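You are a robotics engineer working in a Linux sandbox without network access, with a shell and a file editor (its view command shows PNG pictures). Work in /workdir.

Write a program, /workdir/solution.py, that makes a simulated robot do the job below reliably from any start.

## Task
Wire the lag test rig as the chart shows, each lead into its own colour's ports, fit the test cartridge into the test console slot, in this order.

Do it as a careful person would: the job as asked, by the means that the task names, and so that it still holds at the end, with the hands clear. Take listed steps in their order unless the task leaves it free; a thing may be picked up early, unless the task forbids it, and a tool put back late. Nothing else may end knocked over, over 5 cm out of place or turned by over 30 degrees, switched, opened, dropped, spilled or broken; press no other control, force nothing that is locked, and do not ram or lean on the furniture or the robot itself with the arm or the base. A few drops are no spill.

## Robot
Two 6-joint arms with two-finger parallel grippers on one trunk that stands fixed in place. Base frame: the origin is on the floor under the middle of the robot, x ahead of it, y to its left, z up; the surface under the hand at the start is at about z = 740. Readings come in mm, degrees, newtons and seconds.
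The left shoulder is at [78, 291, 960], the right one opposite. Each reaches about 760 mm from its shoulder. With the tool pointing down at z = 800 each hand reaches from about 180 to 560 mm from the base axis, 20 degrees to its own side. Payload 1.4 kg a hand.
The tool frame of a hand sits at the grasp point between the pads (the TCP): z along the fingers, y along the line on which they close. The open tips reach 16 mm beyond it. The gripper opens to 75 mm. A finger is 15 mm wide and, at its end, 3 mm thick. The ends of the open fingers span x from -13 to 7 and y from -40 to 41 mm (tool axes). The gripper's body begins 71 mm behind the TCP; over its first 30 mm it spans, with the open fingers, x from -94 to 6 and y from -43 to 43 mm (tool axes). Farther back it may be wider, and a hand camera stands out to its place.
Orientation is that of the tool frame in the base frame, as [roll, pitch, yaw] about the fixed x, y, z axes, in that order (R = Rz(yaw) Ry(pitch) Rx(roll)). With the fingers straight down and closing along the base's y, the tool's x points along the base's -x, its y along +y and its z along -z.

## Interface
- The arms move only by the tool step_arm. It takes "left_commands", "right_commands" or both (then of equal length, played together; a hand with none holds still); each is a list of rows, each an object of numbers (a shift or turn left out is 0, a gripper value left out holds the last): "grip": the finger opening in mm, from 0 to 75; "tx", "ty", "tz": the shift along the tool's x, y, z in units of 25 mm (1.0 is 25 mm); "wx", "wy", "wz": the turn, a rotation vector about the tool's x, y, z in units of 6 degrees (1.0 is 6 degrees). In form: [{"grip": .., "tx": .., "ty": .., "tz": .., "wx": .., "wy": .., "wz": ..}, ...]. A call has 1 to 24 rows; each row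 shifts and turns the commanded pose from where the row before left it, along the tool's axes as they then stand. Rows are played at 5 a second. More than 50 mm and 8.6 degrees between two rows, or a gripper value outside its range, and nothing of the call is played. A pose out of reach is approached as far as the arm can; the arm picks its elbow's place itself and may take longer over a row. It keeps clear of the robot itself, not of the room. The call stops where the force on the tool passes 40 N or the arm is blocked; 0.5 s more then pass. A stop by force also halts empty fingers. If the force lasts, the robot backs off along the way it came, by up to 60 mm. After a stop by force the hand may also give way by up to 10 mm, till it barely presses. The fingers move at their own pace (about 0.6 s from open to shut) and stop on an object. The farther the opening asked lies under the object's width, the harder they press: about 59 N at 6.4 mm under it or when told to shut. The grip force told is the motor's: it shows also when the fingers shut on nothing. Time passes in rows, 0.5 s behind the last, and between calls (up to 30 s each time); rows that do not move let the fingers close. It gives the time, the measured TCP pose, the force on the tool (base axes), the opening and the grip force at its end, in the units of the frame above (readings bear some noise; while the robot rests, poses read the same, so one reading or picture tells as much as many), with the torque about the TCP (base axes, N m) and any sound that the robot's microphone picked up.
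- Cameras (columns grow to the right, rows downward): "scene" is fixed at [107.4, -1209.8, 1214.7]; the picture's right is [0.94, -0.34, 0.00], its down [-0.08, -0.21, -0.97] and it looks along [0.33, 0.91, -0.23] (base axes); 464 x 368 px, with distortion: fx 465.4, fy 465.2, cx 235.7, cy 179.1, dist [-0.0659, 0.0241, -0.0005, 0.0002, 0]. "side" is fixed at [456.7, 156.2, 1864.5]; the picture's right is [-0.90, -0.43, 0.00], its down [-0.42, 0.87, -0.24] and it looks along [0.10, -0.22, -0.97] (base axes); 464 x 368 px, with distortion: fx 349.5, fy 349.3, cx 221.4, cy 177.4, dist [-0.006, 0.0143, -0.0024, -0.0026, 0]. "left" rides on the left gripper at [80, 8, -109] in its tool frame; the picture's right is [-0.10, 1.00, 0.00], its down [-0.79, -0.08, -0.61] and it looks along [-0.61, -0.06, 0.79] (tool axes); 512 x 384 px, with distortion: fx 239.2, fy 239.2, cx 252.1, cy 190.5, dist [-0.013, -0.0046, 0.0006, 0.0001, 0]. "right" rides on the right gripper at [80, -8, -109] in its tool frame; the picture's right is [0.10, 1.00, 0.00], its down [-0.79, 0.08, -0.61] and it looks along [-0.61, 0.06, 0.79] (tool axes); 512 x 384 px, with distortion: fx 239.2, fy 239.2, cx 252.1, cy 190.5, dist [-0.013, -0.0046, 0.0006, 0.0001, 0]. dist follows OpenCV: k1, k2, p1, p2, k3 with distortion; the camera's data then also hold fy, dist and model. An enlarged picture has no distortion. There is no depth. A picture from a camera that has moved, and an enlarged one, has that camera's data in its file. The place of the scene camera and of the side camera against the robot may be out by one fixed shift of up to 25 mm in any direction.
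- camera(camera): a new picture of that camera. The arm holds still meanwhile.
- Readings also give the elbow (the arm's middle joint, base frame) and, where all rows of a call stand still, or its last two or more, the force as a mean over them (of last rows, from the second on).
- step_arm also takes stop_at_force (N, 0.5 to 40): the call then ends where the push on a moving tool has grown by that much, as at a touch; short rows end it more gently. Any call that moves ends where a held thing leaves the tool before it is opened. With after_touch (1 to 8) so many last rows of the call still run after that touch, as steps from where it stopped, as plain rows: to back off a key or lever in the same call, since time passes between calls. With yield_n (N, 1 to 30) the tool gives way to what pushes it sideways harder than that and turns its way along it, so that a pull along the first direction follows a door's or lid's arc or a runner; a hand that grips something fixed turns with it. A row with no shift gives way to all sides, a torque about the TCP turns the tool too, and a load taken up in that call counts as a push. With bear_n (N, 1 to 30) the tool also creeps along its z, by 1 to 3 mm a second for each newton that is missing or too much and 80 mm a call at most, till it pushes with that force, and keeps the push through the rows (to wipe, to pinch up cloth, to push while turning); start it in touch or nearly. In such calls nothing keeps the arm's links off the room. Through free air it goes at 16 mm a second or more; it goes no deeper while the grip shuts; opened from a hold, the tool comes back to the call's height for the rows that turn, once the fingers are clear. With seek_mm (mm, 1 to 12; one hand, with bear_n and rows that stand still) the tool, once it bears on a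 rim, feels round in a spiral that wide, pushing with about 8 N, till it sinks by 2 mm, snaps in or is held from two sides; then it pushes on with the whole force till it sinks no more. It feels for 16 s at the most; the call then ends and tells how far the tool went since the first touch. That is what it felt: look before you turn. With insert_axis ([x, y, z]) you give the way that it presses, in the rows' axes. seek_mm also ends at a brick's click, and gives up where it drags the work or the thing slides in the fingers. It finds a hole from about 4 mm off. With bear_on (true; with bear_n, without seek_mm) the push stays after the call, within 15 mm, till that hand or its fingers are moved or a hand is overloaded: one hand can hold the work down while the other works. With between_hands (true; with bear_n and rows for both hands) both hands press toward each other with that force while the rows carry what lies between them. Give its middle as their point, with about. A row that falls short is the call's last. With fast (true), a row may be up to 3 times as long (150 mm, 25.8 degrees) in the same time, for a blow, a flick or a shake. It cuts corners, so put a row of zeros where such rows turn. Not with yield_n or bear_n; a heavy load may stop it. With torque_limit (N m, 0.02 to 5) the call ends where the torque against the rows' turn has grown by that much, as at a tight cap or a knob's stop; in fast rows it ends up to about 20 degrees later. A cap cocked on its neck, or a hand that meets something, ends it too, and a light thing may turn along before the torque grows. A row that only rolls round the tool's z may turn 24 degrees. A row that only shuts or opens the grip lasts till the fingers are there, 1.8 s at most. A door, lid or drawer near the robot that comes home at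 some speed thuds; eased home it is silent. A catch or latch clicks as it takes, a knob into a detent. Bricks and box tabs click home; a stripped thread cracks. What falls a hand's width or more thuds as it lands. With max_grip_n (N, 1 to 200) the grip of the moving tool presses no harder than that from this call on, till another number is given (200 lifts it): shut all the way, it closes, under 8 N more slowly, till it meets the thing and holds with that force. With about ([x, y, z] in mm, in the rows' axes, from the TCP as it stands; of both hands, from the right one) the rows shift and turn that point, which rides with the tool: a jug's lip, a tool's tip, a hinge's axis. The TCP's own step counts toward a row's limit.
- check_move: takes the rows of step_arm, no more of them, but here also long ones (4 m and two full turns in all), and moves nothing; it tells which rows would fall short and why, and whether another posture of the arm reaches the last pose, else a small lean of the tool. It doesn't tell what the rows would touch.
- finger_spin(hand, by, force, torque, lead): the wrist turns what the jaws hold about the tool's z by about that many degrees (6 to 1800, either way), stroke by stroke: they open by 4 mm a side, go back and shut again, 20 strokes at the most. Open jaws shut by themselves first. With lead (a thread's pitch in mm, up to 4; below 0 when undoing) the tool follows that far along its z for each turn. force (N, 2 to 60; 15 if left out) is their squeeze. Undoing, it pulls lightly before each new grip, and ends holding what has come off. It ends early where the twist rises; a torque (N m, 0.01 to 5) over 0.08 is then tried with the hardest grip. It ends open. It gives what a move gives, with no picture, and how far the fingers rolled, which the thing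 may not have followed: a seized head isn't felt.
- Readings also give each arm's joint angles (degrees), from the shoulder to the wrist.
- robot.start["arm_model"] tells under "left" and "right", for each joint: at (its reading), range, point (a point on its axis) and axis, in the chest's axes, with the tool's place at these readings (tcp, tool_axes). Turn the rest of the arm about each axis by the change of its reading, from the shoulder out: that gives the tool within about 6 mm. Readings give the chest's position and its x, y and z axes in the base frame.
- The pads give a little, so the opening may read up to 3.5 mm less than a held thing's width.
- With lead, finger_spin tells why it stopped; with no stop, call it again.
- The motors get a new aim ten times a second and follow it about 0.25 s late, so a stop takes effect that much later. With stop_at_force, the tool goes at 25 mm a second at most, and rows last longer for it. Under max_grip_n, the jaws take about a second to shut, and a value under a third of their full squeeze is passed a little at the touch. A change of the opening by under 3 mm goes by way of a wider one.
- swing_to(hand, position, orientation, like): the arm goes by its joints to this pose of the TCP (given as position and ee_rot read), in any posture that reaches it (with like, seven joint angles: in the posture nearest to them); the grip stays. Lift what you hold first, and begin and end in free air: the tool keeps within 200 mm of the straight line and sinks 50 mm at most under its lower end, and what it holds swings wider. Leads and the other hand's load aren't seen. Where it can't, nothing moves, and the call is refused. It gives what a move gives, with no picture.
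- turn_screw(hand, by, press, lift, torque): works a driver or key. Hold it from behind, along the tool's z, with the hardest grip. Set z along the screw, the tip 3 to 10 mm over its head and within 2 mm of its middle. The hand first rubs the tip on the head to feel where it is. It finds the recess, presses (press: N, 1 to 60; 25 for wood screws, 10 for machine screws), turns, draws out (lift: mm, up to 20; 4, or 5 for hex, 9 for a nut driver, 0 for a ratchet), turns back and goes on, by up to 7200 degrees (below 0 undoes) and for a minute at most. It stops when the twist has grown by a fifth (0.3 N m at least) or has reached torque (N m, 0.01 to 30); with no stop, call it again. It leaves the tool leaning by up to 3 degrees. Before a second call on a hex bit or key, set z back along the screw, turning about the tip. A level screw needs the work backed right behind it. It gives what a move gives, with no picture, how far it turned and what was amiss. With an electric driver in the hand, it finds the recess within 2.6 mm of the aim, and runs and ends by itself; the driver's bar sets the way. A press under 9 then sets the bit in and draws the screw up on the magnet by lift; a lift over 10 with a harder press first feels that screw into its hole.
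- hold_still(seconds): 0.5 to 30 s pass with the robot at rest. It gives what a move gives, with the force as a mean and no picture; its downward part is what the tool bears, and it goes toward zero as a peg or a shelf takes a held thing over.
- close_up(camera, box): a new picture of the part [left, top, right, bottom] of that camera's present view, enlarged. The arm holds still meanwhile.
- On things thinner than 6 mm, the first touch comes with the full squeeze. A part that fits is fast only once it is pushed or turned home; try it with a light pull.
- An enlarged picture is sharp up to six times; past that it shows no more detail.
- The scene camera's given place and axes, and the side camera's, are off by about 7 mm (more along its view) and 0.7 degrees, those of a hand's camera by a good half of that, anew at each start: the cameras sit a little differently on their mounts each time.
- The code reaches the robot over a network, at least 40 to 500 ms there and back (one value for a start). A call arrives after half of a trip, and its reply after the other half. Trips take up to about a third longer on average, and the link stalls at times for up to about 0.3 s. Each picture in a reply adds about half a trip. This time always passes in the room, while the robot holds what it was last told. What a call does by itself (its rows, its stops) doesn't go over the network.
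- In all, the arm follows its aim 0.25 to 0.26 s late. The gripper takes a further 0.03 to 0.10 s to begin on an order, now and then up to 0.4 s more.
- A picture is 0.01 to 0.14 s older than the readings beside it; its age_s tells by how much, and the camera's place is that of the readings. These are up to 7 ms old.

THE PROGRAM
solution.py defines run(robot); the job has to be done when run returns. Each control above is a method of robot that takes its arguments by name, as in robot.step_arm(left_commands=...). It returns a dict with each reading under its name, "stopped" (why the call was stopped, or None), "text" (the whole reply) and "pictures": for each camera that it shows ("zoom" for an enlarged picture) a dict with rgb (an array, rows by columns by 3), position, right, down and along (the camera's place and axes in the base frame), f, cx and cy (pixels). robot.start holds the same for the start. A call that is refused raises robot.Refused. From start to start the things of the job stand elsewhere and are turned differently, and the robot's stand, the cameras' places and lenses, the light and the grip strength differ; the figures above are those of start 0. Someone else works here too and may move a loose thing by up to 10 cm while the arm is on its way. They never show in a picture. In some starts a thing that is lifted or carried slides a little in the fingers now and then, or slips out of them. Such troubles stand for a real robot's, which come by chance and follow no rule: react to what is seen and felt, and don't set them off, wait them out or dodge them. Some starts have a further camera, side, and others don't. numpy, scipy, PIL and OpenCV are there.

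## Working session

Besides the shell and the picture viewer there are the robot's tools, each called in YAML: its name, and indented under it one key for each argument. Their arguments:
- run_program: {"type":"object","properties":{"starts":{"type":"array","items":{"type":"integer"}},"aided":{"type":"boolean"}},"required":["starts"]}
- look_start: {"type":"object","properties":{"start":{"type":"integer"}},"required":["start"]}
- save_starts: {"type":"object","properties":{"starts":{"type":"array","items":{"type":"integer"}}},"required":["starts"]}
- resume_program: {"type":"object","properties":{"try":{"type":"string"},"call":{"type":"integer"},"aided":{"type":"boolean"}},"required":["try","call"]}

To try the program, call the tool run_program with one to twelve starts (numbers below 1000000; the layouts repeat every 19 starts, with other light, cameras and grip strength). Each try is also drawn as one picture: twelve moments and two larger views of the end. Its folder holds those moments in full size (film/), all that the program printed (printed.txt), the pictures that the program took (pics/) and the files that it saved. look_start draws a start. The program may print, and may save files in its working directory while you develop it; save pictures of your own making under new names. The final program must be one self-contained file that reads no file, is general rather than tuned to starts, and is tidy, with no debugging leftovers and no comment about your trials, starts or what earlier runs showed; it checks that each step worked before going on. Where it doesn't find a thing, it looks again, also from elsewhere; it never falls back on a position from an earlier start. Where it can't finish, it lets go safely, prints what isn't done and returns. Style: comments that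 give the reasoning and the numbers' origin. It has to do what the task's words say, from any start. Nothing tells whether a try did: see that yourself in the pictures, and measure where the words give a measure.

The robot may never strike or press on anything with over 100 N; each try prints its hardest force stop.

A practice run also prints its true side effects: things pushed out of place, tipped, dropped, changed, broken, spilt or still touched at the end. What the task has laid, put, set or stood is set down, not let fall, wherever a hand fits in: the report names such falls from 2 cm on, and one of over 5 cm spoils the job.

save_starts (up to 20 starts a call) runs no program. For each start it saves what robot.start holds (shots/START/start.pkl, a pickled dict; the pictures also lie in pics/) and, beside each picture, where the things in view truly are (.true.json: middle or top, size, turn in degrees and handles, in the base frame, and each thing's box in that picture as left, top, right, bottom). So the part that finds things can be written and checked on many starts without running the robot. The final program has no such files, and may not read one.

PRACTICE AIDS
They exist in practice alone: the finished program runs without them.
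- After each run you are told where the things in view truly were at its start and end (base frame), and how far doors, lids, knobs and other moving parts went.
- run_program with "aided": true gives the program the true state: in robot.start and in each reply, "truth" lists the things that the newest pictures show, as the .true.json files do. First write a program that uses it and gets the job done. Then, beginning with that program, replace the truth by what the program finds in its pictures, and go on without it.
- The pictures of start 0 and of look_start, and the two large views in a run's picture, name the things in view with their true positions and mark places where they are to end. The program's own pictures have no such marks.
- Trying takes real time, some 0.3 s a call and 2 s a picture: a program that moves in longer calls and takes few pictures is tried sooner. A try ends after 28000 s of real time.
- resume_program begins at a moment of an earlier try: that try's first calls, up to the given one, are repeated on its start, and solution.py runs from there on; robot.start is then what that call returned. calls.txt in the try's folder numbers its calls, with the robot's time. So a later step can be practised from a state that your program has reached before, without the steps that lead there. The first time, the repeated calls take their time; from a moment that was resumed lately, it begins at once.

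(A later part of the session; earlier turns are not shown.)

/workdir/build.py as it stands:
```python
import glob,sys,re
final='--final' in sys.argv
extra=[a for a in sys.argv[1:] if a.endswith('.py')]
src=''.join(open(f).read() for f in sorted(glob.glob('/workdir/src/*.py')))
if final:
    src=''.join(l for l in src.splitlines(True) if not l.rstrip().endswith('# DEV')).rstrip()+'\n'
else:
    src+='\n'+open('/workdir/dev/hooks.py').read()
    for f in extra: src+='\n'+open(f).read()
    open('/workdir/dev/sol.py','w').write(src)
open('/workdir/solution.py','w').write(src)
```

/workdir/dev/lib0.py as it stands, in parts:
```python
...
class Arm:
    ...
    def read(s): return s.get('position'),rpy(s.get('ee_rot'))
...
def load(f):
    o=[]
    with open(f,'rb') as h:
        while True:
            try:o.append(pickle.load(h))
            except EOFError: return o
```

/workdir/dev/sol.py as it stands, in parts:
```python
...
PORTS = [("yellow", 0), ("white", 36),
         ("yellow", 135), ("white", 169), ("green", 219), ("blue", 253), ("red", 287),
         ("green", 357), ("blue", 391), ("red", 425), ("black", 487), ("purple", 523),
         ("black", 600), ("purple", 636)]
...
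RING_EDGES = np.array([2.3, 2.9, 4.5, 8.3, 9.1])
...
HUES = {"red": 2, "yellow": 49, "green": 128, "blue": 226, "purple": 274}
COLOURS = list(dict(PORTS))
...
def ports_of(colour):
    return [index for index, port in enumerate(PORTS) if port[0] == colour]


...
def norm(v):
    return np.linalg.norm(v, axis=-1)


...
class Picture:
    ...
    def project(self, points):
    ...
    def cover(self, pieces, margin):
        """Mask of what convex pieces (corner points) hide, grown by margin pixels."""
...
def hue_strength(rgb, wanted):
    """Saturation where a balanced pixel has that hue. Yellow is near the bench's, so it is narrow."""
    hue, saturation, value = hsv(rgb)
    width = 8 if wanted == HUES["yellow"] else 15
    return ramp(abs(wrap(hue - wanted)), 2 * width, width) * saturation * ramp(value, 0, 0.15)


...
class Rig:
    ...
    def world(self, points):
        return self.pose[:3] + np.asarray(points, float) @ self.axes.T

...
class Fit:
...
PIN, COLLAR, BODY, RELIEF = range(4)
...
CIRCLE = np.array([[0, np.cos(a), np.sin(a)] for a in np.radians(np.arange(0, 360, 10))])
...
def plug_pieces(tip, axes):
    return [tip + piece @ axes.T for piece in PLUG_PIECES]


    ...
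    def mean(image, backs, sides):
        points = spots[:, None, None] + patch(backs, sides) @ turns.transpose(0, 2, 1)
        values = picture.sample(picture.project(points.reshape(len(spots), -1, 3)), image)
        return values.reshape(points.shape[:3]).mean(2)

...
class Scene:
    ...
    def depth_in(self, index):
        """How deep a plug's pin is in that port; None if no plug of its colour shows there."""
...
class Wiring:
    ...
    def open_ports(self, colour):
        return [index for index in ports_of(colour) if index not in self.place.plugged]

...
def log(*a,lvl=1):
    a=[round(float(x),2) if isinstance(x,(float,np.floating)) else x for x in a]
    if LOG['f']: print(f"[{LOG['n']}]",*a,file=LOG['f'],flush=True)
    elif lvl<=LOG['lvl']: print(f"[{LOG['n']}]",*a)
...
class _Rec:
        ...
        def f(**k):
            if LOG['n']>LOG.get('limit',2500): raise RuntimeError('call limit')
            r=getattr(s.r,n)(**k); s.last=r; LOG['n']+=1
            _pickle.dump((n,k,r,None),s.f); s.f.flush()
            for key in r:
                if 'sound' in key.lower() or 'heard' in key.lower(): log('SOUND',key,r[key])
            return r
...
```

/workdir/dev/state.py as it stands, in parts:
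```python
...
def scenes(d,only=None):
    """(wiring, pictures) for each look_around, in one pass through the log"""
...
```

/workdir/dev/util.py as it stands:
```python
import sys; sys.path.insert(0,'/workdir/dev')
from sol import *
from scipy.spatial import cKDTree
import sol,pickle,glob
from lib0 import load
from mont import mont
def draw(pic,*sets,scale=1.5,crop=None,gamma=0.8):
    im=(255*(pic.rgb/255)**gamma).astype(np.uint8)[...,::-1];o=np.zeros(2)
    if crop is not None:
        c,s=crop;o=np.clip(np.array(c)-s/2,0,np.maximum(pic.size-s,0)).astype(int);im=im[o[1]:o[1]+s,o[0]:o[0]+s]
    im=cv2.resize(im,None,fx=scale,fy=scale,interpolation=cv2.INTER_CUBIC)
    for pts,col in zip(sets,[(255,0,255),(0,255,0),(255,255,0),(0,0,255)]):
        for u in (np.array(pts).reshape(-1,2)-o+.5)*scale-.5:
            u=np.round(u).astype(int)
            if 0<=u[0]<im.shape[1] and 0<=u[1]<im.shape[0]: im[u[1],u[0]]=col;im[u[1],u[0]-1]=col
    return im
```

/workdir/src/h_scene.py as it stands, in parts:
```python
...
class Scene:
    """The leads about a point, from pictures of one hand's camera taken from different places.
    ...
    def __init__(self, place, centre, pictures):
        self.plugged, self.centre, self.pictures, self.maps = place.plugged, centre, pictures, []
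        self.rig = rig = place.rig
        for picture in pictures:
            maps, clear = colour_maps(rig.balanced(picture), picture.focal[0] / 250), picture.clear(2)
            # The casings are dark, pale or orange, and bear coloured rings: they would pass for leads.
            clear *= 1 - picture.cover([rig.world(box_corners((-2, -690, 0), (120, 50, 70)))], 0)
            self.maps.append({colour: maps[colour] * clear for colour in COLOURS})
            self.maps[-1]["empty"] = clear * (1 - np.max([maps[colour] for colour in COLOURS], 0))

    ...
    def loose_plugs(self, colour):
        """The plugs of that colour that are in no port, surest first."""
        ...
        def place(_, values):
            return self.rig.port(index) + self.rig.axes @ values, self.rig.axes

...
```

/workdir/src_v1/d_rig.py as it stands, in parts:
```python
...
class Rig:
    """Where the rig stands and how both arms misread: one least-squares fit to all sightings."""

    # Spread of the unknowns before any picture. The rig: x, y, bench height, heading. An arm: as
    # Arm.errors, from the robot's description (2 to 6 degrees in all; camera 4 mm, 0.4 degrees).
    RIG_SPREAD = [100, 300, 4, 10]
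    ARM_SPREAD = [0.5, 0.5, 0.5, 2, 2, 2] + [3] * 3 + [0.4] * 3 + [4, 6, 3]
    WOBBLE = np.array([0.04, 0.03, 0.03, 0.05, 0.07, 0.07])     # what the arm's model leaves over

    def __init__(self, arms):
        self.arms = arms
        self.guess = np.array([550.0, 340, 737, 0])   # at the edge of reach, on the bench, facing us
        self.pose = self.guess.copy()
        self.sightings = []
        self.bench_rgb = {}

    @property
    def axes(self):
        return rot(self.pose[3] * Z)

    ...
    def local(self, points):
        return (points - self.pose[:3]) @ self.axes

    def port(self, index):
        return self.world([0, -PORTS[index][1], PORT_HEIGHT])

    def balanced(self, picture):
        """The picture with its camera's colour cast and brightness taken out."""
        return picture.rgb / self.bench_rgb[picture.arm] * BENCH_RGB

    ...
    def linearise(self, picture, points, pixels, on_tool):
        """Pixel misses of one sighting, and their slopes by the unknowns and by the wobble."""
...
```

```bash
cd /workdir && python3 - <<'E'
p='src/d_rig.py'; s=open(p).read()
s=s.rstrip('\n')+'''

    def align(self, picture, plugged):
        """Correct one picture's pose by all the coloured rings and wired plugs in it.

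        After a quick move the joints lie anywhere in their play, which shifts a view by up to 3 mm.
        """
        nearest = min(range(len(PORTS)), key=lambda index: norm(picture.project(self.port(index)) - picture.size / 2))
        scale, rgb, clear = picture.scale(self.port(nearest)), self.balanced(picture), picture.clear(2)
        reach, score, full = int(6 * scale), 0, 0
        for colour, hue in HUES.items():
            rings = [[self.port(index) + radius * CIRCLE for index in ports_of(colour)] for radius in RING_EDGES[2:4]]
            plugs = [piece for index in ports_of(colour) if index in plugged
                     for piece in plug_pieces(self.port(index) + plugged[index] * X, self.axes)[BODY:]]
            drawn = np.maximum(picture.cover(rings[1], 0) - picture.cover(rings[0], 0), picture.cover(plugs, 0))
            fine, coarse = (cv2.GaussianBlur(drawn.astype(np.float32), (0, 0), blur * scale) for blur in (0.5, 2))
            shown = np.pad(np.minimum(hue_strength(rgb, hue), 0.5) * clear, reach).astype(np.float32)
            score = score + cv2.matchTemplate(shown, (fine - coarse) * clear, cv2.TM_CCORR)
            full += 0.5 * ((fine - coarse) * fine * clear).sum()
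        score = cv2.resize(score, None, fx=5, fy=5, interpolation=cv2.INTER_LANCZOS4)
        shift = (np.array(cv2.minMaxLoc(score)[3]) - 2) / 5 - reach
        log("  align", shift / scale, score.max() / max(full, 1), full / scale ** 2, lvl=2)  # DEV
        picture.aligned = (shift / scale, score.max() / max(full, 1), full / scale ** 2)  # DEV
        if score.max() > max(0.35 * full, 4 * scale ** 2):
            at = self.port(nearest)[None]
            slopes = self.linearise(picture, self.local(at), picture.project(at), False)[2] * self.SLACK
            picture.wobble = self.SLACK * np.linalg.lstsq(slopes, shift, rcond=None)[0]
            picture.place()


'''
s=s.replace('''what the arm's model leaves over
''','''what the arm's model leaves over
    SLACK = np.array([0.12, 0.04, 0.04, 0.08, 0.2, 0.1])        # the same after a quick move
''')
open(p,'w').write(s)
p='src/h_scene.py'; s=open(p).read()
s=s.replace('''        for picture in pictures:
            maps, clear''','''        for picture in pictures:
            rig.align(picture, self.plugged)
            maps, clear''')
open(p,'w').write(s)
E
python3 build.py; cd dev; cat > t17.py <<'E'
from state import *
import time
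ref={(r[0],r[2]):r[4] for r in pickle.load(open('../tmp/al.pkl','rb'))}
for d in sys.argv[1:]:
  E=[];Zs=[];A=[];t=time.time()
  for w,col,pics in scenes(d):
    j,rig=w.place,w.rig
    p=pics[0];ray=p.axes@np.r_[(p.size/2-p.centre)/p.focal,1];c=p.eye+ray*(rig.bench+6-p.eye[2])/ray[2]
    s=Scene(j,c,pics)
    for p in pics:
        A.append(p.aligned[1:])
        if (d,p.n) in ref:E.append(p.aligned[0]-ref[d,p.n])
    if col: Zs+=[(pics[2].n,round(pl[2]-rig.bench,1)) for pl in s.loose_plugs(col)[:len(w.open_ports(col))]]
  E=np.array(E);print(d,E.mean(0),E.std(0),abs(E).max(0),np.percentile(A,[0,10,50],axis=0).T.ravel(),time.time()-t);print(' '.join(f'{n}:{z}' for n,z in Zs))
E
python3 t17.py 015_start{0,3,9,15}
```

```text
015_start0 [ 0.04 -0.15] [0.3  0.16] [0.73 0.48] [  0.     0.58   0.7    0.    33.26 114.56] 21.158808708190918
50:4.4 50:4.8 76:5.2 108:5.1 108:5.4 138:4.4 172:4.6 172:4.6 205:4.8 236:4.9 236:4.9 254:4.6 254:4.2 282:4.9 316:3.8 316:3.6 342:4.2 380:3.9 380:3.9 412:4.1 442:4.9 442:4.7 465:5.9 465:4.3 499:5.3 573:5.2 573:7.9
015_start3 [-0.1  -0.04] [0.25 0.16] [0.62 0.52] [ 0.    0.28  0.7   0.    3.27 90.4 ] 29.401901483535767
51:5.3 51:5.3 67:5.4 67:4.9 92:4.7 124:6.3 124:6.9 156:6.2 190:6.1 190:6.5 214:6.4 214:6.6 238:5.6 272:6.9 272:6.2 301:6.3 360:4.3 360:3.4 377:3.9 377:4.0 408:4.2 433:7.9 456:5.5 489:6.0 489:4.7 529:5.0 562:5.1 562:5.8 587:6.0 697:14.6 703:6.5 719:9.3 740:18.0 765:8.0 786:10.8 798:9.5
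015_start9 [-0.18 -0.05] [0.38 0.24] [1.22 1.03] [  0.55   0.64   0.7    9.68  61.38 104.36] 22.012919425964355
51:5.3 51:5.3 84:4.8 137:5.8 137:6.0 168:6.2 193:7.4 193:8.5 209:6.8 209:7.2 240:5.4 274:4.8 274:4.6 290:5.7 290:4.7 363:4.8 363:3.7 395:4.4 431:5.7 431:5.1 459:5.9 459:6.3 490:5.2 513:5.1 561:4.4 561:4.6 588:4.0 588:5.6 618:5.9 634:5.6 676:5.8 676:3.7 700:6.1 714:6.4 714:5.5 737:20.4 737:4.9 770:7.0
015_start15 [-0.07 -0.08] [0.2  0.16] [0.57 0.45] [  0.     0.66   0.73   0.    54.75 117.22] 20.901663064956665
50:4.7 50:4.5 76:3.3 110:4.6 110:4.1 139:4.0 166:5.9 166:5.7 200:5.7 232:9.5 232:10.3 256:8.8 279:4.5 306:4.4 306:4.5 336:3.9 351:4.4 377:4.6 377:4.0 393:5.3 393:5.7 445:5.1 467:4.2 534:4.6 534:4.5 556:4.5 556:5.2 581:5.3 604:6.1
```

```bash
cd /workdir/dev; cat > t18.py <<'E'
from state import *
rec=[]
def lg(*a,lvl=1): rec.append(a)
sol.log=lg
T=[];F=[];C=[]
for d in sys.argv[1:]:
  for w,col,pics in scenes(d):
    j,rig=w.place,w.rig
    p=pics[0];ray=p.axes@np.r_[(p.size/2-p.centre)/p.focal,1];c=p.eye+ray*(rig.bench+6-p.eye[2])/ray[2]
    done=pics[0].n>{'015_start0':522,'015_start3':626,'015_start15':630}.get(d,9999)
    if done: j.plugged={i:14 for i in range(14)}
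    s=Scene(j,c,pics)
    for i in range(14):
        if all(np.all(abs(q.project(rig.port(i)-30*X)/q.size-.5)<.45) for q in pics):
            rec.clear();r=s.depth_in(i);a=rec[-1];C.append((d,p.n,i,j.plugged.get(i),r,a[2],a[3],a[4].mean(),a[5].max()))
    for k in COLOURS:
        rec.clear();P=s.loose_plugs(k);n=len(w.open_ports(k))
        for m,a in enumerate(sorted([a for a in rec if a[0]=='  plug'],key=lambda a:-a[4]-a[5])):
            (T if m<n else F).append((d[9:],p.n,k,a[2].round(),a[3].round(),round(a[4],2),round(a[5],2),round(a[6],2),round(norm((rig.world(a[2])-c)[:2]))))
pickle.dump((T,F,C),open('../tmp/tf.pkl','wb'))
E
time python3 t18.py 015_start{0,3,9,15}; cat > t19.py <<'E'
from state import *
T,F,C=pickle.load(open('../tmp/tf.pkl','rb'))
print(len(T),len(F),len(C))
for k in COLOURS:
    v=np.array([[c[5][0],*c[6:]] for c in C if c[3]==14 and PORTS[c[2]][0]==k]);print(k,len(v),'depth',np.percentile(v[:,0],[0,5,50,100]),'share',np.percentile(v[:,1],[0,5,50]),'own',np.percentile(v[:,2],[0,5,50]),'empty',v[:,3].max().round(2))
for c in C:
    if (c[3] is None)!=(c[4] is None):print(c[0][9:],*c[1:4],c[5],np.array(c[6:]))
print('false');[print(*f) for f in F if f[5]+f[6]>1.25]
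E
python3 t19.py
```

```text
333 3539 601
yellow 45 depth [12.15 13.28 13.78 14.35] share [0.88 0.93 0.96] own [0.26 0.44 0.78] empty 0.0
white 45 depth [11.05 12.32 13.45 14.29] share [0.87 0.91 0.95] own [0.05 0.25 0.66] empty 0.17
green 54 depth [12.5  13.13 13.77 14.5 ] share [0.88 0.91 0.95] own [0.01 0.11 0.54] empty 0.0
blue 47 depth [11.77 12.7  13.8  14.58] share [0.89 0.9  0.95] own [0.   0.16 0.5 ] empty 0.0
red 74 depth [12.56 13.11 13.92 14.8 ] share [0.88 0.89 0.95] own [0.   0.05 0.48] empty 0.0
black 41 depth [13.2  13.37 14.67 15.8 ] share [0.78 0.85 0.91] own [0.1  0.23 0.55] empty 0.1
purple 43 depth [11.84 12.71 13.78 14.65] share [0.66 0.85 0.94] own [0.   0.01 0.61] empty 0.05
0 408 13 14.0 [13.95 -0.45  0.14] [0.86 0.16 0.  ]
0 438 4 14.0 [13.44 -0.06 -0.03] [0.92 0.07 0.  ]
0 438 6 14.0 [13.03 -0.59  0.21] [0.94 0.21 0.  ]
0 438 7 14.0 [13.17  0.57  0.04] [0.88 0.23 0.  ]
0 495 7 14.0 [12.5   0.45  0.04] [0.89 0.24 0.  ]
0 563 12 14 [15.46 -0.61 -0.05] [0.93 0.1  0.04]
0 563 13 14 [13.58 -0.37  0.12] [0.95 0.   0.  ]
3 186 1 14.0 [13.75  0.57 -0.14] [0.99 0.21 0.  ]
3 186 3 14.0 [13.05 -0.02  0.16] [0.95 0.24 0.  ]
3 234 3 14.0 [12.26  0.01  0.27] [0.95 0.05 0.01]
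3 452 4 14.0 [13.44 -0.    0.  ] [0.99 0.23 0.  ]
3 485 7 14.0 [13.85 -0.27  0.04] [0.96 0.17 0.  ]
3 583 9 14.0 [13.31 -0.21 -0.02] [0.98 0.16 0.  ]
3 668 12 14 [14.82 -0.9  -0.09] [0.98 0.23 0.  ]
3 668 13 14 [12.69 -0.68  0.18] [0.98 0.04 0.  ]
3 674 7 14 [13.72 -0.28  0.  ] [0.95 0.03 0.  ]
3 674 8 14 [12.61  0.36  0.16] [0.9  0.23 0.  ]
3 674 9 14 [12.93  0.25  0.03] [0.92 0.05 0.  ]
3 693 12 14 [14.69 -0.89 -0.11] [0.97 0.11 0.01]
3 693 13 14 [11.84 -0.56  0.23] [0.97 0.09 0.  ]
9 189 13 14.0 [12.9  -0.7   0.17] [0.94 0.   0.  ]
9 205 11 14.0 [13.05 -0.18  0.06] [0.94 0.24 0.  ]
9 205 13 14.0 [13.24 -0.6   0.14] [0.98 0.   0.  ]
9 236 11 14.0 [13.76 -0.12 -0.02] [0.94 0.23 0.  ]
9 236 13 14.0 [13.64 -0.34  0.08] [0.98 0.23 0.  ]
9 286 6 14.0 [14.8   0.1   0.06] [0.97 0.19 0.  ]
9 486 5 14.0 [13.37  0.09 -0.03] [0.97 0.   0.  ]
9 672 6 14.0 [13.83  0.19  0.12] [0.95 0.05 0.  ]
9 672 8 14.0 [11.77  0.43 -0.01] [0.93 0.15 0.  ]
9 672 9 14.0 [14.04  0.28 -0.06] [0.92 0.08 0.  ]
9 696 6 14.0 [13.93  0.17  0.08] [0.93 0.18 0.  ]
9 696 8 14.0 [13.62  0.32 -0.05] [0.92 0.03 0.  ]
9 710 6 14.0 [13.21  0.25  0.11] [0.89 0.01 0.  ]
9 733 5 14.0 [13.16  0.21 -0.02] [1.   0.18 0.  ]
9 733 6 14.0 [14.1   0.29  0.14] [0.95 0.12 0.  ]
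15 389 6 14.0 [12.56 -0.5  -0.02] [0.94 0.   0.  ]
15 389 9 14.0 [14.05  0.15  0.01] [0.97 0.04 0.  ]
15 441 6 14.0 [13.59 -0.   -0.  ] [0.94 0.03 0.  ]
15 441 7 14.0 [13.93  0.15  0.14] [0.92 0.01 0.  ]
15 530 4 14.0 [13.86  0.04 -0.14] [0.97 0.17 0.  ]
15 530 6 14.0 [13.61 -0.04  0.12] [0.97 0.17 0.  ]
15 600 7 14.0 [13.76 -0.13  0.12] [0.94 0.13 0.  ]
15 600 10 14.0 [14.8  -0.63  0.04] [0.92 0.25 0.  ]
false
0 201 blue [-145. -234.    4.] [167.   5.] 0.74 0.53 0.09 141
0 250 purple [ -84. -547.    4.] [19.  2.] 0.78 0.63 0.34 126
0 278 red [ -57. -283.   25.] [11. -1.] 0.96 0.34 0.2 220
0 408 green [ -99. -828.    6.] [-99.  -1.] 0.8 0.67 0.4 144
0 408 green [-138. -804.    8.] [94.  4.] 0.82 0.44 0.44 126
0 461 yellow [ -59. -141.   28.] [16.  3.] 0.87 0.39 0.11 175
0 495 purple [ -54. -527.   27.] [-8. -0.] 0.58 0.71 -0.0 177
0 557 blue [-153. -328.    4.] [-181.    0.] 0.65 0.88 0.06 223
0 557 blue [ -26. -358.    6.] [-16.  -1.] 0.86 0.45 0.13 263
0 557 red [ -56. -419.   23.] [-0.  1.] 0.92 0.42 0.17 200
0 563 green [-141. -804.   14.] [94. -1.] 0.81 0.47 0.5 110
0 563 green [-100. -825.    9.] [-96.  -2.] 0.75 0.51 0.43 135
0 563 black [-104. -852.   12.] [110.   6.] 0.75 0.65 0.39 161
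0 563 black [-106. -849.   14.] [-86.   5.] 0.74 0.6 0.45 158
0 563 black [-108. -850.   18.] [90.  1.] 0.62 0.71 0.45 158
0 569 white [-131. -990.    8.] [-0. -2.] 0.92 0.4 0.4 142
0 569 green [-103. -821.   11.] [-98.  -5.] 0.84 0.52 0.46 29
0 569 green [-117. -924.   10.] [  2. -12.] 0.87 0.47 0.46 75
0 569 black [  -28. -1047.     5.] [-4. -4.] 0.81 0.87 0.17 214
0 569 black [-110. -862.   19.] [-87.   2.] 1.0 0.55 0.5 13
0 569 black [  -29. -1003.     7.] [ 0. -4.] 0.8 0.69 0.36 172
0 569 black [-109. -844.   18.] [85.  1.] 0.86 0.51 0.35 5
0 569 black [-114. -849.   25.] [79. -6.] 0.74 0.53 0.42 6
0 629 blue [-147. -342.   14.] [166.  -6.] 0.65 0.61 0.1 123
0 642 green [ -73. -230.   24.] [-160.   -1.] 0.65 0.61 -0.07 151
0 655 blue [-143. -336.    5.] [168.  -5.] 0.65 0.66 0.06 122
3 152 yellow [-121. -172.    7.] [10.  1.] 0.71 0.59 0.21 154
3 186 blue [-138. -316.    8.] [-160.    2.] 0.62 0.69 0.0 161
3 186 blue [ -74. -292.    6.] [-176.    0.] 0.67 0.58 0.09 151
3 210 blue [-111. -306.    9.] [-160.   -2.] 0.64 0.63 0.04 168
3 210 blue [-126. -309.    7.] [-163.    6.] 0.66 0.61 0.07 171
3 234 yellow [-157.  -18.    8.] [-3.  1.] 0.61 0.65 0.02 159
3 234 yellow [-124. -166.    4.] [131.   6.] 0.72 0.54 0.2 9
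3 234 blue [ -61. -289.    5.] [19.  2.] 0.91 0.7 0.42 133
3 268 red [ -83. -444.    8.] [168.   0.] 0.75 0.55 0.2 101
3 268 red [ -81. -400.    7.] [167.   4.] 0.75 0.52 0.22 60
3 268 black [-116. -498.   13.] [-174.   -3.] 0.57 0.73 0.12 151
3 268 black [-113. -494.   25.] [-163.    0.] 0.77 0.51 0.01 147
3 268 black [-111. -502.    7.] [-179.   -0.] 0.56 0.69 0.05 155
3 297 black [-108. -500.    7.] [-179.   -2.] 0.82 0.66 0.06 132
3 356 blue [ -50. -288.    3.] [-177.   -5.] 0.73 0.55 0.06 138
3 356 black [-115. -499.    7.] [-172.   -5.] 0.64 0.7 0.02 87
3 356 purple [-114. -531.    4.] [177.  -1.] 0.73 0.56 0.05 116
3 373 yellow [ -50. -129.   26.] [ 6. -1.] 0.89 0.39 0.04 137
3 404 blue [-160. -275.   12.] [-154.    3.] 0.65 0.63 0.0 106
3 452 yellow [-163. -109.    9.] [159.  -7.] 0.65 0.62 0.19 97
3 452 blue [-171. -277.    5.] [-138.  -10.] 0.63 0.66 0.06 129
3 485 black [-111. -501.    5.] [-171.   -4.] 0.73 0.73 0.07 90
3 525 red [ -97. -427.    3.] [127.  -4.] 0.69 0.58 0.08 24
3 558 red [ -54. -420.   26.] [-2.  8.] 0.79 0.49 0.08 108
3 662 red [ -53. -419.   26.] [ 1. -0.] 0.98 0.42 0.19 203
3 662 red [-172. -377.    7.] [164.   5.] 0.86 0.42 0.2 172
3 668 green [-101. -825.    9.] [-100.    2.] 0.77 0.6 0.41 135
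3 668 green [-139. -804.   11.] [93.  5.] 0.82 0.48 0.5 110
3 668 green [-134. -811.    4.] [96.  3.] 0.81 0.47 0.5 117
3 668 green [-137. -803.    9.] [91. -3.] 0.81 0.47 0.5 109
3 668 green [-139. -827.   11.] [-90.   5.] 0.74 0.53 0.49 133
3 668 green [-114. -849.    3.] [-85.  -8.] 0.68 0.57 0.39 156
3 668 black [-107. -848.   16.] [-90.   0.] 0.77 0.76 0.43 156
3 668 black [-106. -849.   15.] [104.   8.] 0.73 0.64 0.4 158
3 668 purple [-149. -536.   16.] [-169.    5.] 0.65 0.74 0.17 159
3 681 red [-104. -404.   18.] [165.   5.] 0.78 0.49 0.12 142
3 687 blue [ -76. -371.   22.] [-15.  -2.] 0.65 0.63 0.08 219
3 687 blue [ -29. -358.    6.] [-15.  -1.] 0.79 0.46 0.09 260
3 687 red [ -53. -422.   24.] [ 4. -4.] 0.96 0.39 0.18 200
3 687 red [-173. -373.    8.] [153.   6.] 0.85 0.46 0.22 175
3 693 green [-139. -804.   12.] [93.  2.] 0.81 0.6 0.5 110
3 693 green [-101. -825.    9.] [-100.    0.] 0.77 0.56 0.41 136
3 693 green [-133. -810.    4.] [95.  2.] 0.82 0.46 0.5 117
3 693 green [-140. -831.   13.] [-92.   7.] 0.7 0.57 0.44 138
3 693 green [-135. -831.    6.] [-91.   6.] 0.72 0.55 0.49 137
3 693 black [-104. -849.   13.] [-88.   1.] 0.74 0.73 0.45 158
3 693 black [-107. -852.   17.] [101.   7.] 0.75 0.63 0.46 160
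3 693 black [-108. -849.   18.] [91. -0.] 0.63 0.64 0.46 158
3 693 purple [-143. -534.   16.] [-168.    3.] 0.65 0.66 0.15 160
3 699 white [-131. -989.    9.] [ 0. -4.] 0.87 0.45 0.42 145
3 699 green [-106. -898.   14.] [81.  4.] 0.77 0.64 0.48 52
3 699 green [-101. -822.    9.] [-96.  -7.] 0.79 0.54 0.45 26
3 699 green [-121. -924.   12.] [ 1. -8.] 0.86 0.47 0.47 79
3 699 green [-139. -804.   12.] [94.  2.] 0.83 0.43 0.5 51
3 699 red [   -8. -1044.     5.] [128.  18.] 0.66 0.61 0.11 223
3 699 black [  -27. -1044.     6.] [ 1. -2.] 0.78 0.77 0.16 215
3 699 black [-108. -853.   18.] [90.  1.] 0.87 0.66 0.5 7
3 699 black [-108. -864.   17.] [-87.   5.] 1.0 0.5 0.5 18
3 699 black [  -31. -1002.     6.] [-179.   -0.] 0.77 0.65 0.49 175
3 699 black [-104. -868.   12.] [-89.  -1.] 0.78 0.57 0.4 23
3 699 black [-106. -847.   12.] [89.  0.] 0.86 0.47 0.41 5
3 715 yellow [  -19. -1126.    13.] [-7. -5.] 1.09 0.37 0.5 187
3 715 yellow [  -38. -1125.     3.] [169.   3.] 0.89 0.44 0.3 180
3 715 yellow [  -46. -1124.    12.] [175.  -1.] 1.01 0.26 0.39 176
3 715 white [ -106. -1093.     5.] [-90.   1.] 1.0 0.36 0.42 139
3 715 white [-170. -989.    9.] [-175.   10.] 0.89 0.45 0.44 84
3 715 white [-163. -988.    9.] [-173.    1.] 0.85 0.42 0.47 78
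3 715 green [-116. -922.   14.] [-9. -9.] 0.81 0.6 0.4 40
3 715 green [ -95. -822.   12.] [-104.   -4.] 0.86 0.54 0.44 132
3 715 green [-104. -897.   14.] [82. -4.] 0.78 0.58 0.46 59
3 715 green [-131. -920.   14.] [175.  -3.] 0.85 0.44 0.47 51
3 715 green [-105. -896.   16.] [73. -4.] 0.7 0.58 0.45 60
3 715 black [ -84. -920.    9.] [-2. -0.] 0.79 0.77 0.46 36
3 715 black [-107. -864.   21.] [-90.   2.] 1.0 0.47 0.5 91
3 715 black [ -88. -961.    9.] [175.   2.] 0.8 0.66 0.41 8
3 715 black [-104. -850.   18.] [81.  6.] 0.97 0.45 0.5 105
3 715 black [-103. -853.   17.] [82.  7.] 0.92 0.46 0.5 102
3 715 black [-101. -844.   13.] [82. -1.] 0.9 0.42 0.44 111
3 736 yellow [   -9. -1126.     5.] [-37.  -1.] 0.71 0.61 0.1 220
3 736 white [ -107. -1058.     5.] [-100.   -4.] 0.92 0.39 0.42 139
3 736 white [-162. -988.    7.] [-179.    1.] 0.9 0.39 0.44 101
3 736 white [-118. -988.    6.] [ 6. -8.] 0.87 0.4 0.34 75
3 736 white [-116. -988.    5.] [2. 2.] 0.87 0.39 0.27 74
3 736 green [-114. -921.   14.] [-5. -6.] 0.79 0.63 0.35 28
3 736 green [ -97. -821.   13.] [-108.    3.] 0.81 0.53 0.44 100
3 736 green [-114. -920.   10.] [-7. -4.] 0.82 0.52 0.37 27
3 736 green [-130. -800.   11.] [90.  5.] 0.81 0.52 0.5 129
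3 736 green [-131. -797.   12.] [90.  4.] 0.84 0.47 0.5 131
3 736 green [-130. -796.   12.] [90.  3.] 0.81 0.48 0.5 132
3 736 black [-104. -849.   18.] [82.  4.] 1.0 0.5 0.5 73
3 736 black [ -86. -961.    9.] [-10.  -7.] 0.79 0.69 0.36 40
3 736 black [ -82. -919.    8.] [176.   1.] 0.75 0.71 0.45 5
3 736 black [-108. -863.   22.] [-89.   3.] 0.92 0.47 0.48 61
3 736 black [ -89. -960.   11.] [-186.    0.] 0.76 0.54 0.32 40
3 736 black [-103. -866.   13.] [-95.   2.] 0.86 0.39 0.39 57
3 761 green [-132. -802.   22.] [93. -6.] 0.98 0.49 0.45 50
3 761 green [-132. -800.   22.] [95. -4.] 1.0 0.4 0.46 50
3 761 green [-113. -913.   14.] [-82.  -0.] 0.9 0.4 0.48 117
3 761 green [ -94. -895.    4.] [94.  2.] 0.68 0.59 0.42 95
3 761 green [-121. -914.   26.] [-83.  -0.] 0.76 0.5 0.4 120
3 761 black [ -95. -863.    7.] [-92.  -0.] 0.99 0.54 0.5 64
3 761 black [ -98. -847.   10.] [98. -7.] 1.0 0.51 0.5 49
3 761 black [ -78. -797.   19.] [-86.  -5.] 0.78 0.61 0.34 5
3 761 black [ -96. -873.    8.] [-91.  -9.] 0.76 0.58 0.28 74
3 761 black [ -95. -869.    6.] [-85.  -2.] 0.85 0.47 0.38 70
3 761 black [ -73. -789.   13.] [101.  -5.] 0.73 0.57 0.39 14
3 782 white [-116. -804.   25.] [-82.  -1.] 0.62 0.68 0.46 51
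3 782 white [-177. -989.    8.] [-180.   -7.] 0.93 0.37 0.24 147
3 782 white [-122. -990.    7.] [10. -2.] 0.89 0.38 0.39 135
3 782 white [ -140. -1012.     6.] [2. 1.] 0.79 0.47 0.19 158
3 782 white [-129. -989.    7.] [-171.    1.] 0.87 0.38 0.49 134
3 782 green [-125. -806.   20.] [98. -1.] 1.0 0.54 0.49 49
3 782 green [ -79. -893.    3.] [97. -5.] 0.8 0.6 0.42 54
3 782 green [ -89. -885.    7.] [-47.  -5.] 0.73 0.58 0.44 42
3 782 green [ -99. -912.   10.] [-81.  -3.] 0.88 0.39 0.49 60
3 782 black [ -90. -845.   11.] [101.  -7.] 1.0 0.67 0.5 30
3 782 black [ -86. -862.    9.] [-86.  -5.] 0.99 0.66 0.5 33
3 782 black [-107. -856.   16.] [-84.  -2.] 0.62 1.0 0.35 11
3 782 black [ -65. -791.   11.] [105.   1.] 0.78 0.68 0.34 83
3 782 black [ -85. -867.    8.] [-80.  -6.] 0.86 0.51 0.36 35
3 782 black [ -75. -789.   13.] [-89.  -3.] 0.6 0.68 0.3 79
3 782 black [ -69. -785.   13.] [96.  2.] 0.76 0.52 0.3 85
3 794 white [-122. -989.    4.] [-6. -1.] 0.92 0.52 0.31 147
3 794 white [-169. -990.    7.] [-180.   -1.] 0.9 0.42 0.17 164
3 794 white [-114. -807.   23.] [-89.  -4.] 0.62 0.68 0.44 43
3 794 green [-125. -805.   21.] [106.   2.] 1.0 0.45 0.5 52
3 794 green [-123. -804.   18.] [99. -0.] 1.0 0.43 0.5 51
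3 794 green [ -81. -892.    5.] [97. -5.] 0.74 0.56 0.46 49
3 794 black [ -88. -847.    9.] [101.  -6.] 1.0 0.53 0.49 5
3 794 black [ -82. -866.    4.] [-78.  -8.] 0.86 0.55 0.38 24
3 794 black [ -66. -790.   11.] [95.  2.] 0.82 0.55 0.42 61
3 794 black [ -70. -789.   16.] [-73.   2.] 0.77 0.59 0.38 60
3 794 black [ -76. -784.   14.] [-87.   7.] 0.69 0.62 0.33 63
3 794 black [-106. -859.   12.] [103.   2.] 0.65 0.62 0.38 20
9 80 green [-136. -301.   11.] [23. -2.] 0.64 0.7 0.21 153
9 80 red [ -75. -437.    8.] [142.  -9.] 0.72 0.53 0.1 4
9 205 red [ -80. -392.    8.] [172.   4.] 0.91 0.45 0.14 239
9 205 red [ -49. -415.   21.] [-2. -4.] 0.92 0.35 0.2 228
9 270 yellow [-114. -128.    7.] [142.   3.] 0.86 0.53 0.43 107
9 270 red [-113. -309.    7.] [19.  9.] 0.69 0.77 0.19 100
9 286 yellow [-121. -124.    6.] [143.   5.] 0.87 0.52 0.33 114
9 286 blue [-130. -265.    7.] [159.  -4.] 0.67 0.58 0.07 50
9 286 red [-139. -313.   10.] [29.  9.] 0.64 0.66 0.08 93
9 286 red [-110. -302.   19.] [-163.   -1.] 0.68 0.57 0.11 71
9 359 yellow [-117. -125.    6.] [156.  -5.] 0.87 0.52 0.38 115
9 359 green [-167. -326.    5.] [-160.   -0.] 0.61 0.65 0.03 120
9 359 red [-113. -309.    7.] [19.  7.] 0.66 0.8 0.17 77
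9 391 yellow [-131. -120.    7.] [147.   4.] 0.8 0.49 0.09 110
9 391 red [-126. -309.   11.] [-166.   -2.] 0.65 0.73 0.09 119
9 391 red [-109. -301.   19.] [-163.    1.] 0.67 0.62 0.08 103
9 391 red [-111. -302.   15.] [-165.   -3.] 0.59 0.69 0.11 105
9 427 yellow [-126. -121.    6.] [143.   4.] 0.72 0.57 0.18 31
9 427 white [-63. -36.   4.] [-7. -1.] 0.65 0.71 0.31 129
9 427 green [-122. -306.    7.] [-8. -6.] 0.68 0.6 0.38 154
9 427 blue [-161. -296.   12.] [-153.    3.] 0.64 0.79 0.09 150
9 427 blue [-144. -292.    8.] [-172.    4.] 0.65 0.64 0.09 142
9 427 red [-115. -302.   15.] [-173.   -5.] 0.65 0.62 0.15 151
9 455 green [-121. -305.    8.] [-2.  3.] 0.67 0.67 0.33 154
9 455 green [-143. -300.   17.] [-178.   -4.] 0.62 0.7 0.33 150
9 455 green [-149. -299.   11.] [171.   3.] 0.59 0.7 0.17 150
9 455 blue [-144. -292.    8.] [-172.    1.] 0.65 0.64 0.12 143
9 455 blue [-156. -295.    9.] [-154.   -3.] 0.64 0.65 0.11 148
9 455 blue [-135. -286.   14.] [11.  3.] 0.65 0.61 0.11 136
9 486 yellow [-30.  28.   6.] [10.  2.] 0.92 0.34 0.11 223
9 486 green [-153. -300.    9.] [176.  -5.] 0.75 0.56 0.15 132
9 486 blue [-170. -300.   10.] [-151.   -2.] 0.65 0.65 0.17 135
9 486 blue [-181. -306.    5.] [-150.   -1.] 0.58 0.69 0.13 144
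9 486 red [-139. -315.    8.] [-168.   -2.] 0.64 0.64 0.17 145
9 486 red [-147. -317.    9.] [-169.   -8.] 0.65 0.61 0.07 147
9 630 white [ -88. -132.   12.] [142.  -4.] 0.72 0.53 0.03 43
9 630 blue [-139. -288.   12.] [-161.    2.] 0.65 0.63 0.04 145
9 672 green [-153. -300.    6.] [176.  -1.] 0.66 0.64 0.09 37
9 696 purple [ -32. -549.    4.] [-9. -6.] 0.63 0.63 0.02 244
9 710 yellow [ -50. -128.   24.] [ 6. -0.] 0.91 0.37 0.12 195
9 710 red [-106. -309.    9.] [25.  7.] 0.64 0.62 0.18 27
9 733 yellow [-164. -111.    8.] [152.   2.] 0.68 0.67 0.11 160
9 733 green [ -91. -246.   21.] [-172.    1.] 0.74 0.57 0.2 23
9 766 green [-172. -297.    3.] [-147.    2.] 0.59 0.85 0.1 109
9 766 blue [-176. -295.    4.] [-147.    6.] 0.61 0.78 0.1 111
15 46 white [-89. -31.   5.] [169.   3.] 0.73 0.56 0.03 130
15 46 green [-163. -305.    7.] [-170.   -2.] 0.56 0.74 0.07 160
15 46 red [-140. -292.    5.] [-18.   1.] 0.67 0.67 0.05 139
15 46 red [-123. -293.    4.] [-18.   2.] 0.65 0.61 0.05 135
15 72 yellow [ -96. -163.    4.] [124.   0.] 0.73 0.58 0.12 20
15 72 yellow [ -96. -163.    4.] [124.   0.] 0.71 0.58 0.12 20
15 72 white [-92. -77.   4.] [168.   1.] 0.71 0.56 0.02 105
15 72 white [-84. -34.   7.] [-173.    3.] 0.68 0.57 0.1 148
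15 72 red [ -74. -345.    7.] [-1.  5.] 0.79 0.58 0.23 165
15 106 green [-154. -357.    4.] [-183.    2.] 0.67 0.65 0.05 95
15 135 green [-154. -359.    4.] [167.   3.] 0.68 0.63 0.07 108
15 135 green [-155. -358.    5.] [-180.   -1.] 0.65 0.65 0.04 109
15 162 red [-141. -390.   17.] [168.  10.] 0.78 0.54 0.12 137
15 162 purple [-133. -498.    6.] [174.  -6.] 0.63 0.64 0.01 32
15 196 green [-154. -359.    9.] [170.   2.] 0.68 0.58 0.12 147
15 196 red [-156. -383.   15.] [165.   3.] 0.74 0.62 0.1 125
15 228 green [-107. -794.    6.] [-7.  1.] 0.85 0.45 0.33 192
15 228 green [-139. -787.   40.] [-67.  -9.] 0.76 0.52 0.27 169
15 228 black [ -93. -868.    5.] [92. -3.] 0.74 0.78 0.17 261
15 228 black [-119. -867.    5.] [-180.    3.] 0.56 0.83 0.06 250
15 252 green [-162. -796.   38.] [-90.   2.] 0.7 0.57 0.31 160
15 252 green [-105. -794.    5.] [-7. -6.] 0.81 0.46 0.3 182
15 252 black [ -93. -867.    5.] [91. -4.] 0.7 0.86 0.17 251
15 275 black [-134. -649.    6.] [139.  -2.] 0.63 0.67 -0.07 16
15 332 yellow [ -54. -133.   25.] [-0.  5.] 0.74 0.51 0.1 102
15 347 black [-131.  101.    6.] [-179.    1.] 0.92 0.44 0.33 144
15 373 yellow [ -51. -139.   25.] [1. 4.] 0.74 0.55 0.1 104
15 373 red [-147. -318.    6.] [-160.   -4.] 0.66 0.7 0.21 102
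15 373 red [-141. -319.    6.] [-161.   -5.] 0.65 0.66 0.19 99
15 373 red [-138. -310.    7.] [-170.    2.] 0.65 0.61 0.06 91
15 389 white [ -62. -131.    8.] [164.   4.] 0.76 0.56 0.08 212
15 389 green [-152. -361.    6.] [174.  -0.] 0.7 0.64 0.09 34
15 389 green [-154. -362.    7.] [-163.    5.] 0.68 0.57 0.08 36
15 389 blue [-134. -221.    6.] [169.  -2.] 0.75 0.59 0.04 108
15 389 black [-117. -524.    7.] [-165.    2.] 0.66 0.61 0.03 197
15 441 white [ -81. -154.   25.] [158.   3.] 0.72 0.56 0.11 174
15 441 blue [-133. -220.    6.] [170.  -2.] 0.75 0.52 0.05 99
15 530 yellow [ -50. -138.   25.] [3. 2.] 0.74 0.54 0.14 115
15 530 white [-131. -138.   13.] [164. -14.] 0.72 0.58 0.06 107
15 552 yellow [-155. -124.   13.] [146.  -3.] 0.66 0.61 0.03 158
15 552 blue [-126. -223.    6.] [-175.   -4.] 0.73 0.6 0.05 56
15 600 purple [-145. -587.    7.] [-15.   0.] 0.64 0.85 0.07 157
15 647 yellow [ -49. -139.   26.] [0. 4.] 0.75 0.51 0.14 114
15 673 red [-100. -396.   21.] [-50.   9.] 0.65 0.65 0.12 157
15 673 red [-105. -391.   20.] [-45.   7.] 0.64 0.62 0.1 155
real	6m29.834s
user	6m18.628s
sys	0m9.009s
```

```bash
cd /workdir/dev; cat > t19.py <<'E'
from state import *
T,F,C=pickle.load(open('../tmp/tf.pkl','rb'))
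print('empty share',np.sort([c[6] for c in C if c[3] is None])[-8:])
im=np.full((500,1000,3),255,np.uint8)
for S,col in((F,(0,0,255)),(T,(0,150,0))):
    for f in S:
        if f[8]<110 and f[3][1]>-790:
            cv2.circle(im,(int(f[6]*480),int(490-(f[7]+.1)*780)),2,col,-1);cv2.circle(im,(500+int(f[6]*480),int(490-(f[5]-.5)*780)),2,col,-1)
        elif f[8]<110:cv2.circle(im,(int(f[6]*480),int(490-(f[7]+.1)*780)),2,(200,0,0),-1);cv2.circle(im,(500+int(f[6]*480),int(490-(f[5]-.5)*780)),2,(200,0,0),-1)
for t in range(11):
    for o in(0,500):cv2.line(im,(o+t*48,0),(o+t*48,500),(220,)*3)
    cv2.line(im,(0,490-t*78),(1000,490-t*78),(220,)*3)
cv2.imwrite('../tmp/a.png',im)
for f in T:
    if f[8]<110 and f[6]+f[7]<1.15:print(*f)
E
python3 t19.py
```

```text
empty share [0.54 0.55 0.57 0.58 0.6  0.6  0.63 0.71]
0 104 blue [-132.   15.   40.] [61. -2.] 0.66 0.22 0.06 89
0 134 blue [-133.   14.   44.] [-119.   -1.] 0.65 0.18 -0.0 70
3 120 blue [-127.   36.   48.] [54. -1.] 0.76 0.21 -0.08 74
3 120 red [-132.   42.   46.] [-129.    4.] 0.76 0.26 -0.09 80
3 152 blue [-93.  85.   7.] [-124.    2.] 0.69 0.2 -0.12 105
3 152 red [-130.   48.   37.] [-129.    6.] 0.59 0.26 -0.18 69
9 189 black [-161. -615.    8.] [15. -1.] 0.79 0.84 0.3 19
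9 359 green [-113. -307.    5.] [ 2. -2.] 0.72 0.61 0.2 75
9 391 green [-105. -303.   10.] [19.  0.] 0.65 0.62 -0.06 104
9 672 green [-109. -308.    4.] [16. -4.] 0.67 0.78 0.08 33
9 696 green [-108. -311.    5.] [18.  6.] 0.69 0.71 0.12 28
9 710 green [-110. -313.    5.] [16. -1.] 0.7 0.92 -0.05 24
15 228 black [-205. -642.   10.] [30. -5.] 1.05 0.74 0.37 15
15 228 black [-244. -601.   10.] [34. -3.] 1.04 0.75 0.37 45
15 252 black [-177. -651.    9.] [-67.  -5.] 0.99 0.77 0.26 30
15 441 green [ -78. -294.    5.] [16.  2.] 0.86 0.71 0.21 62
```

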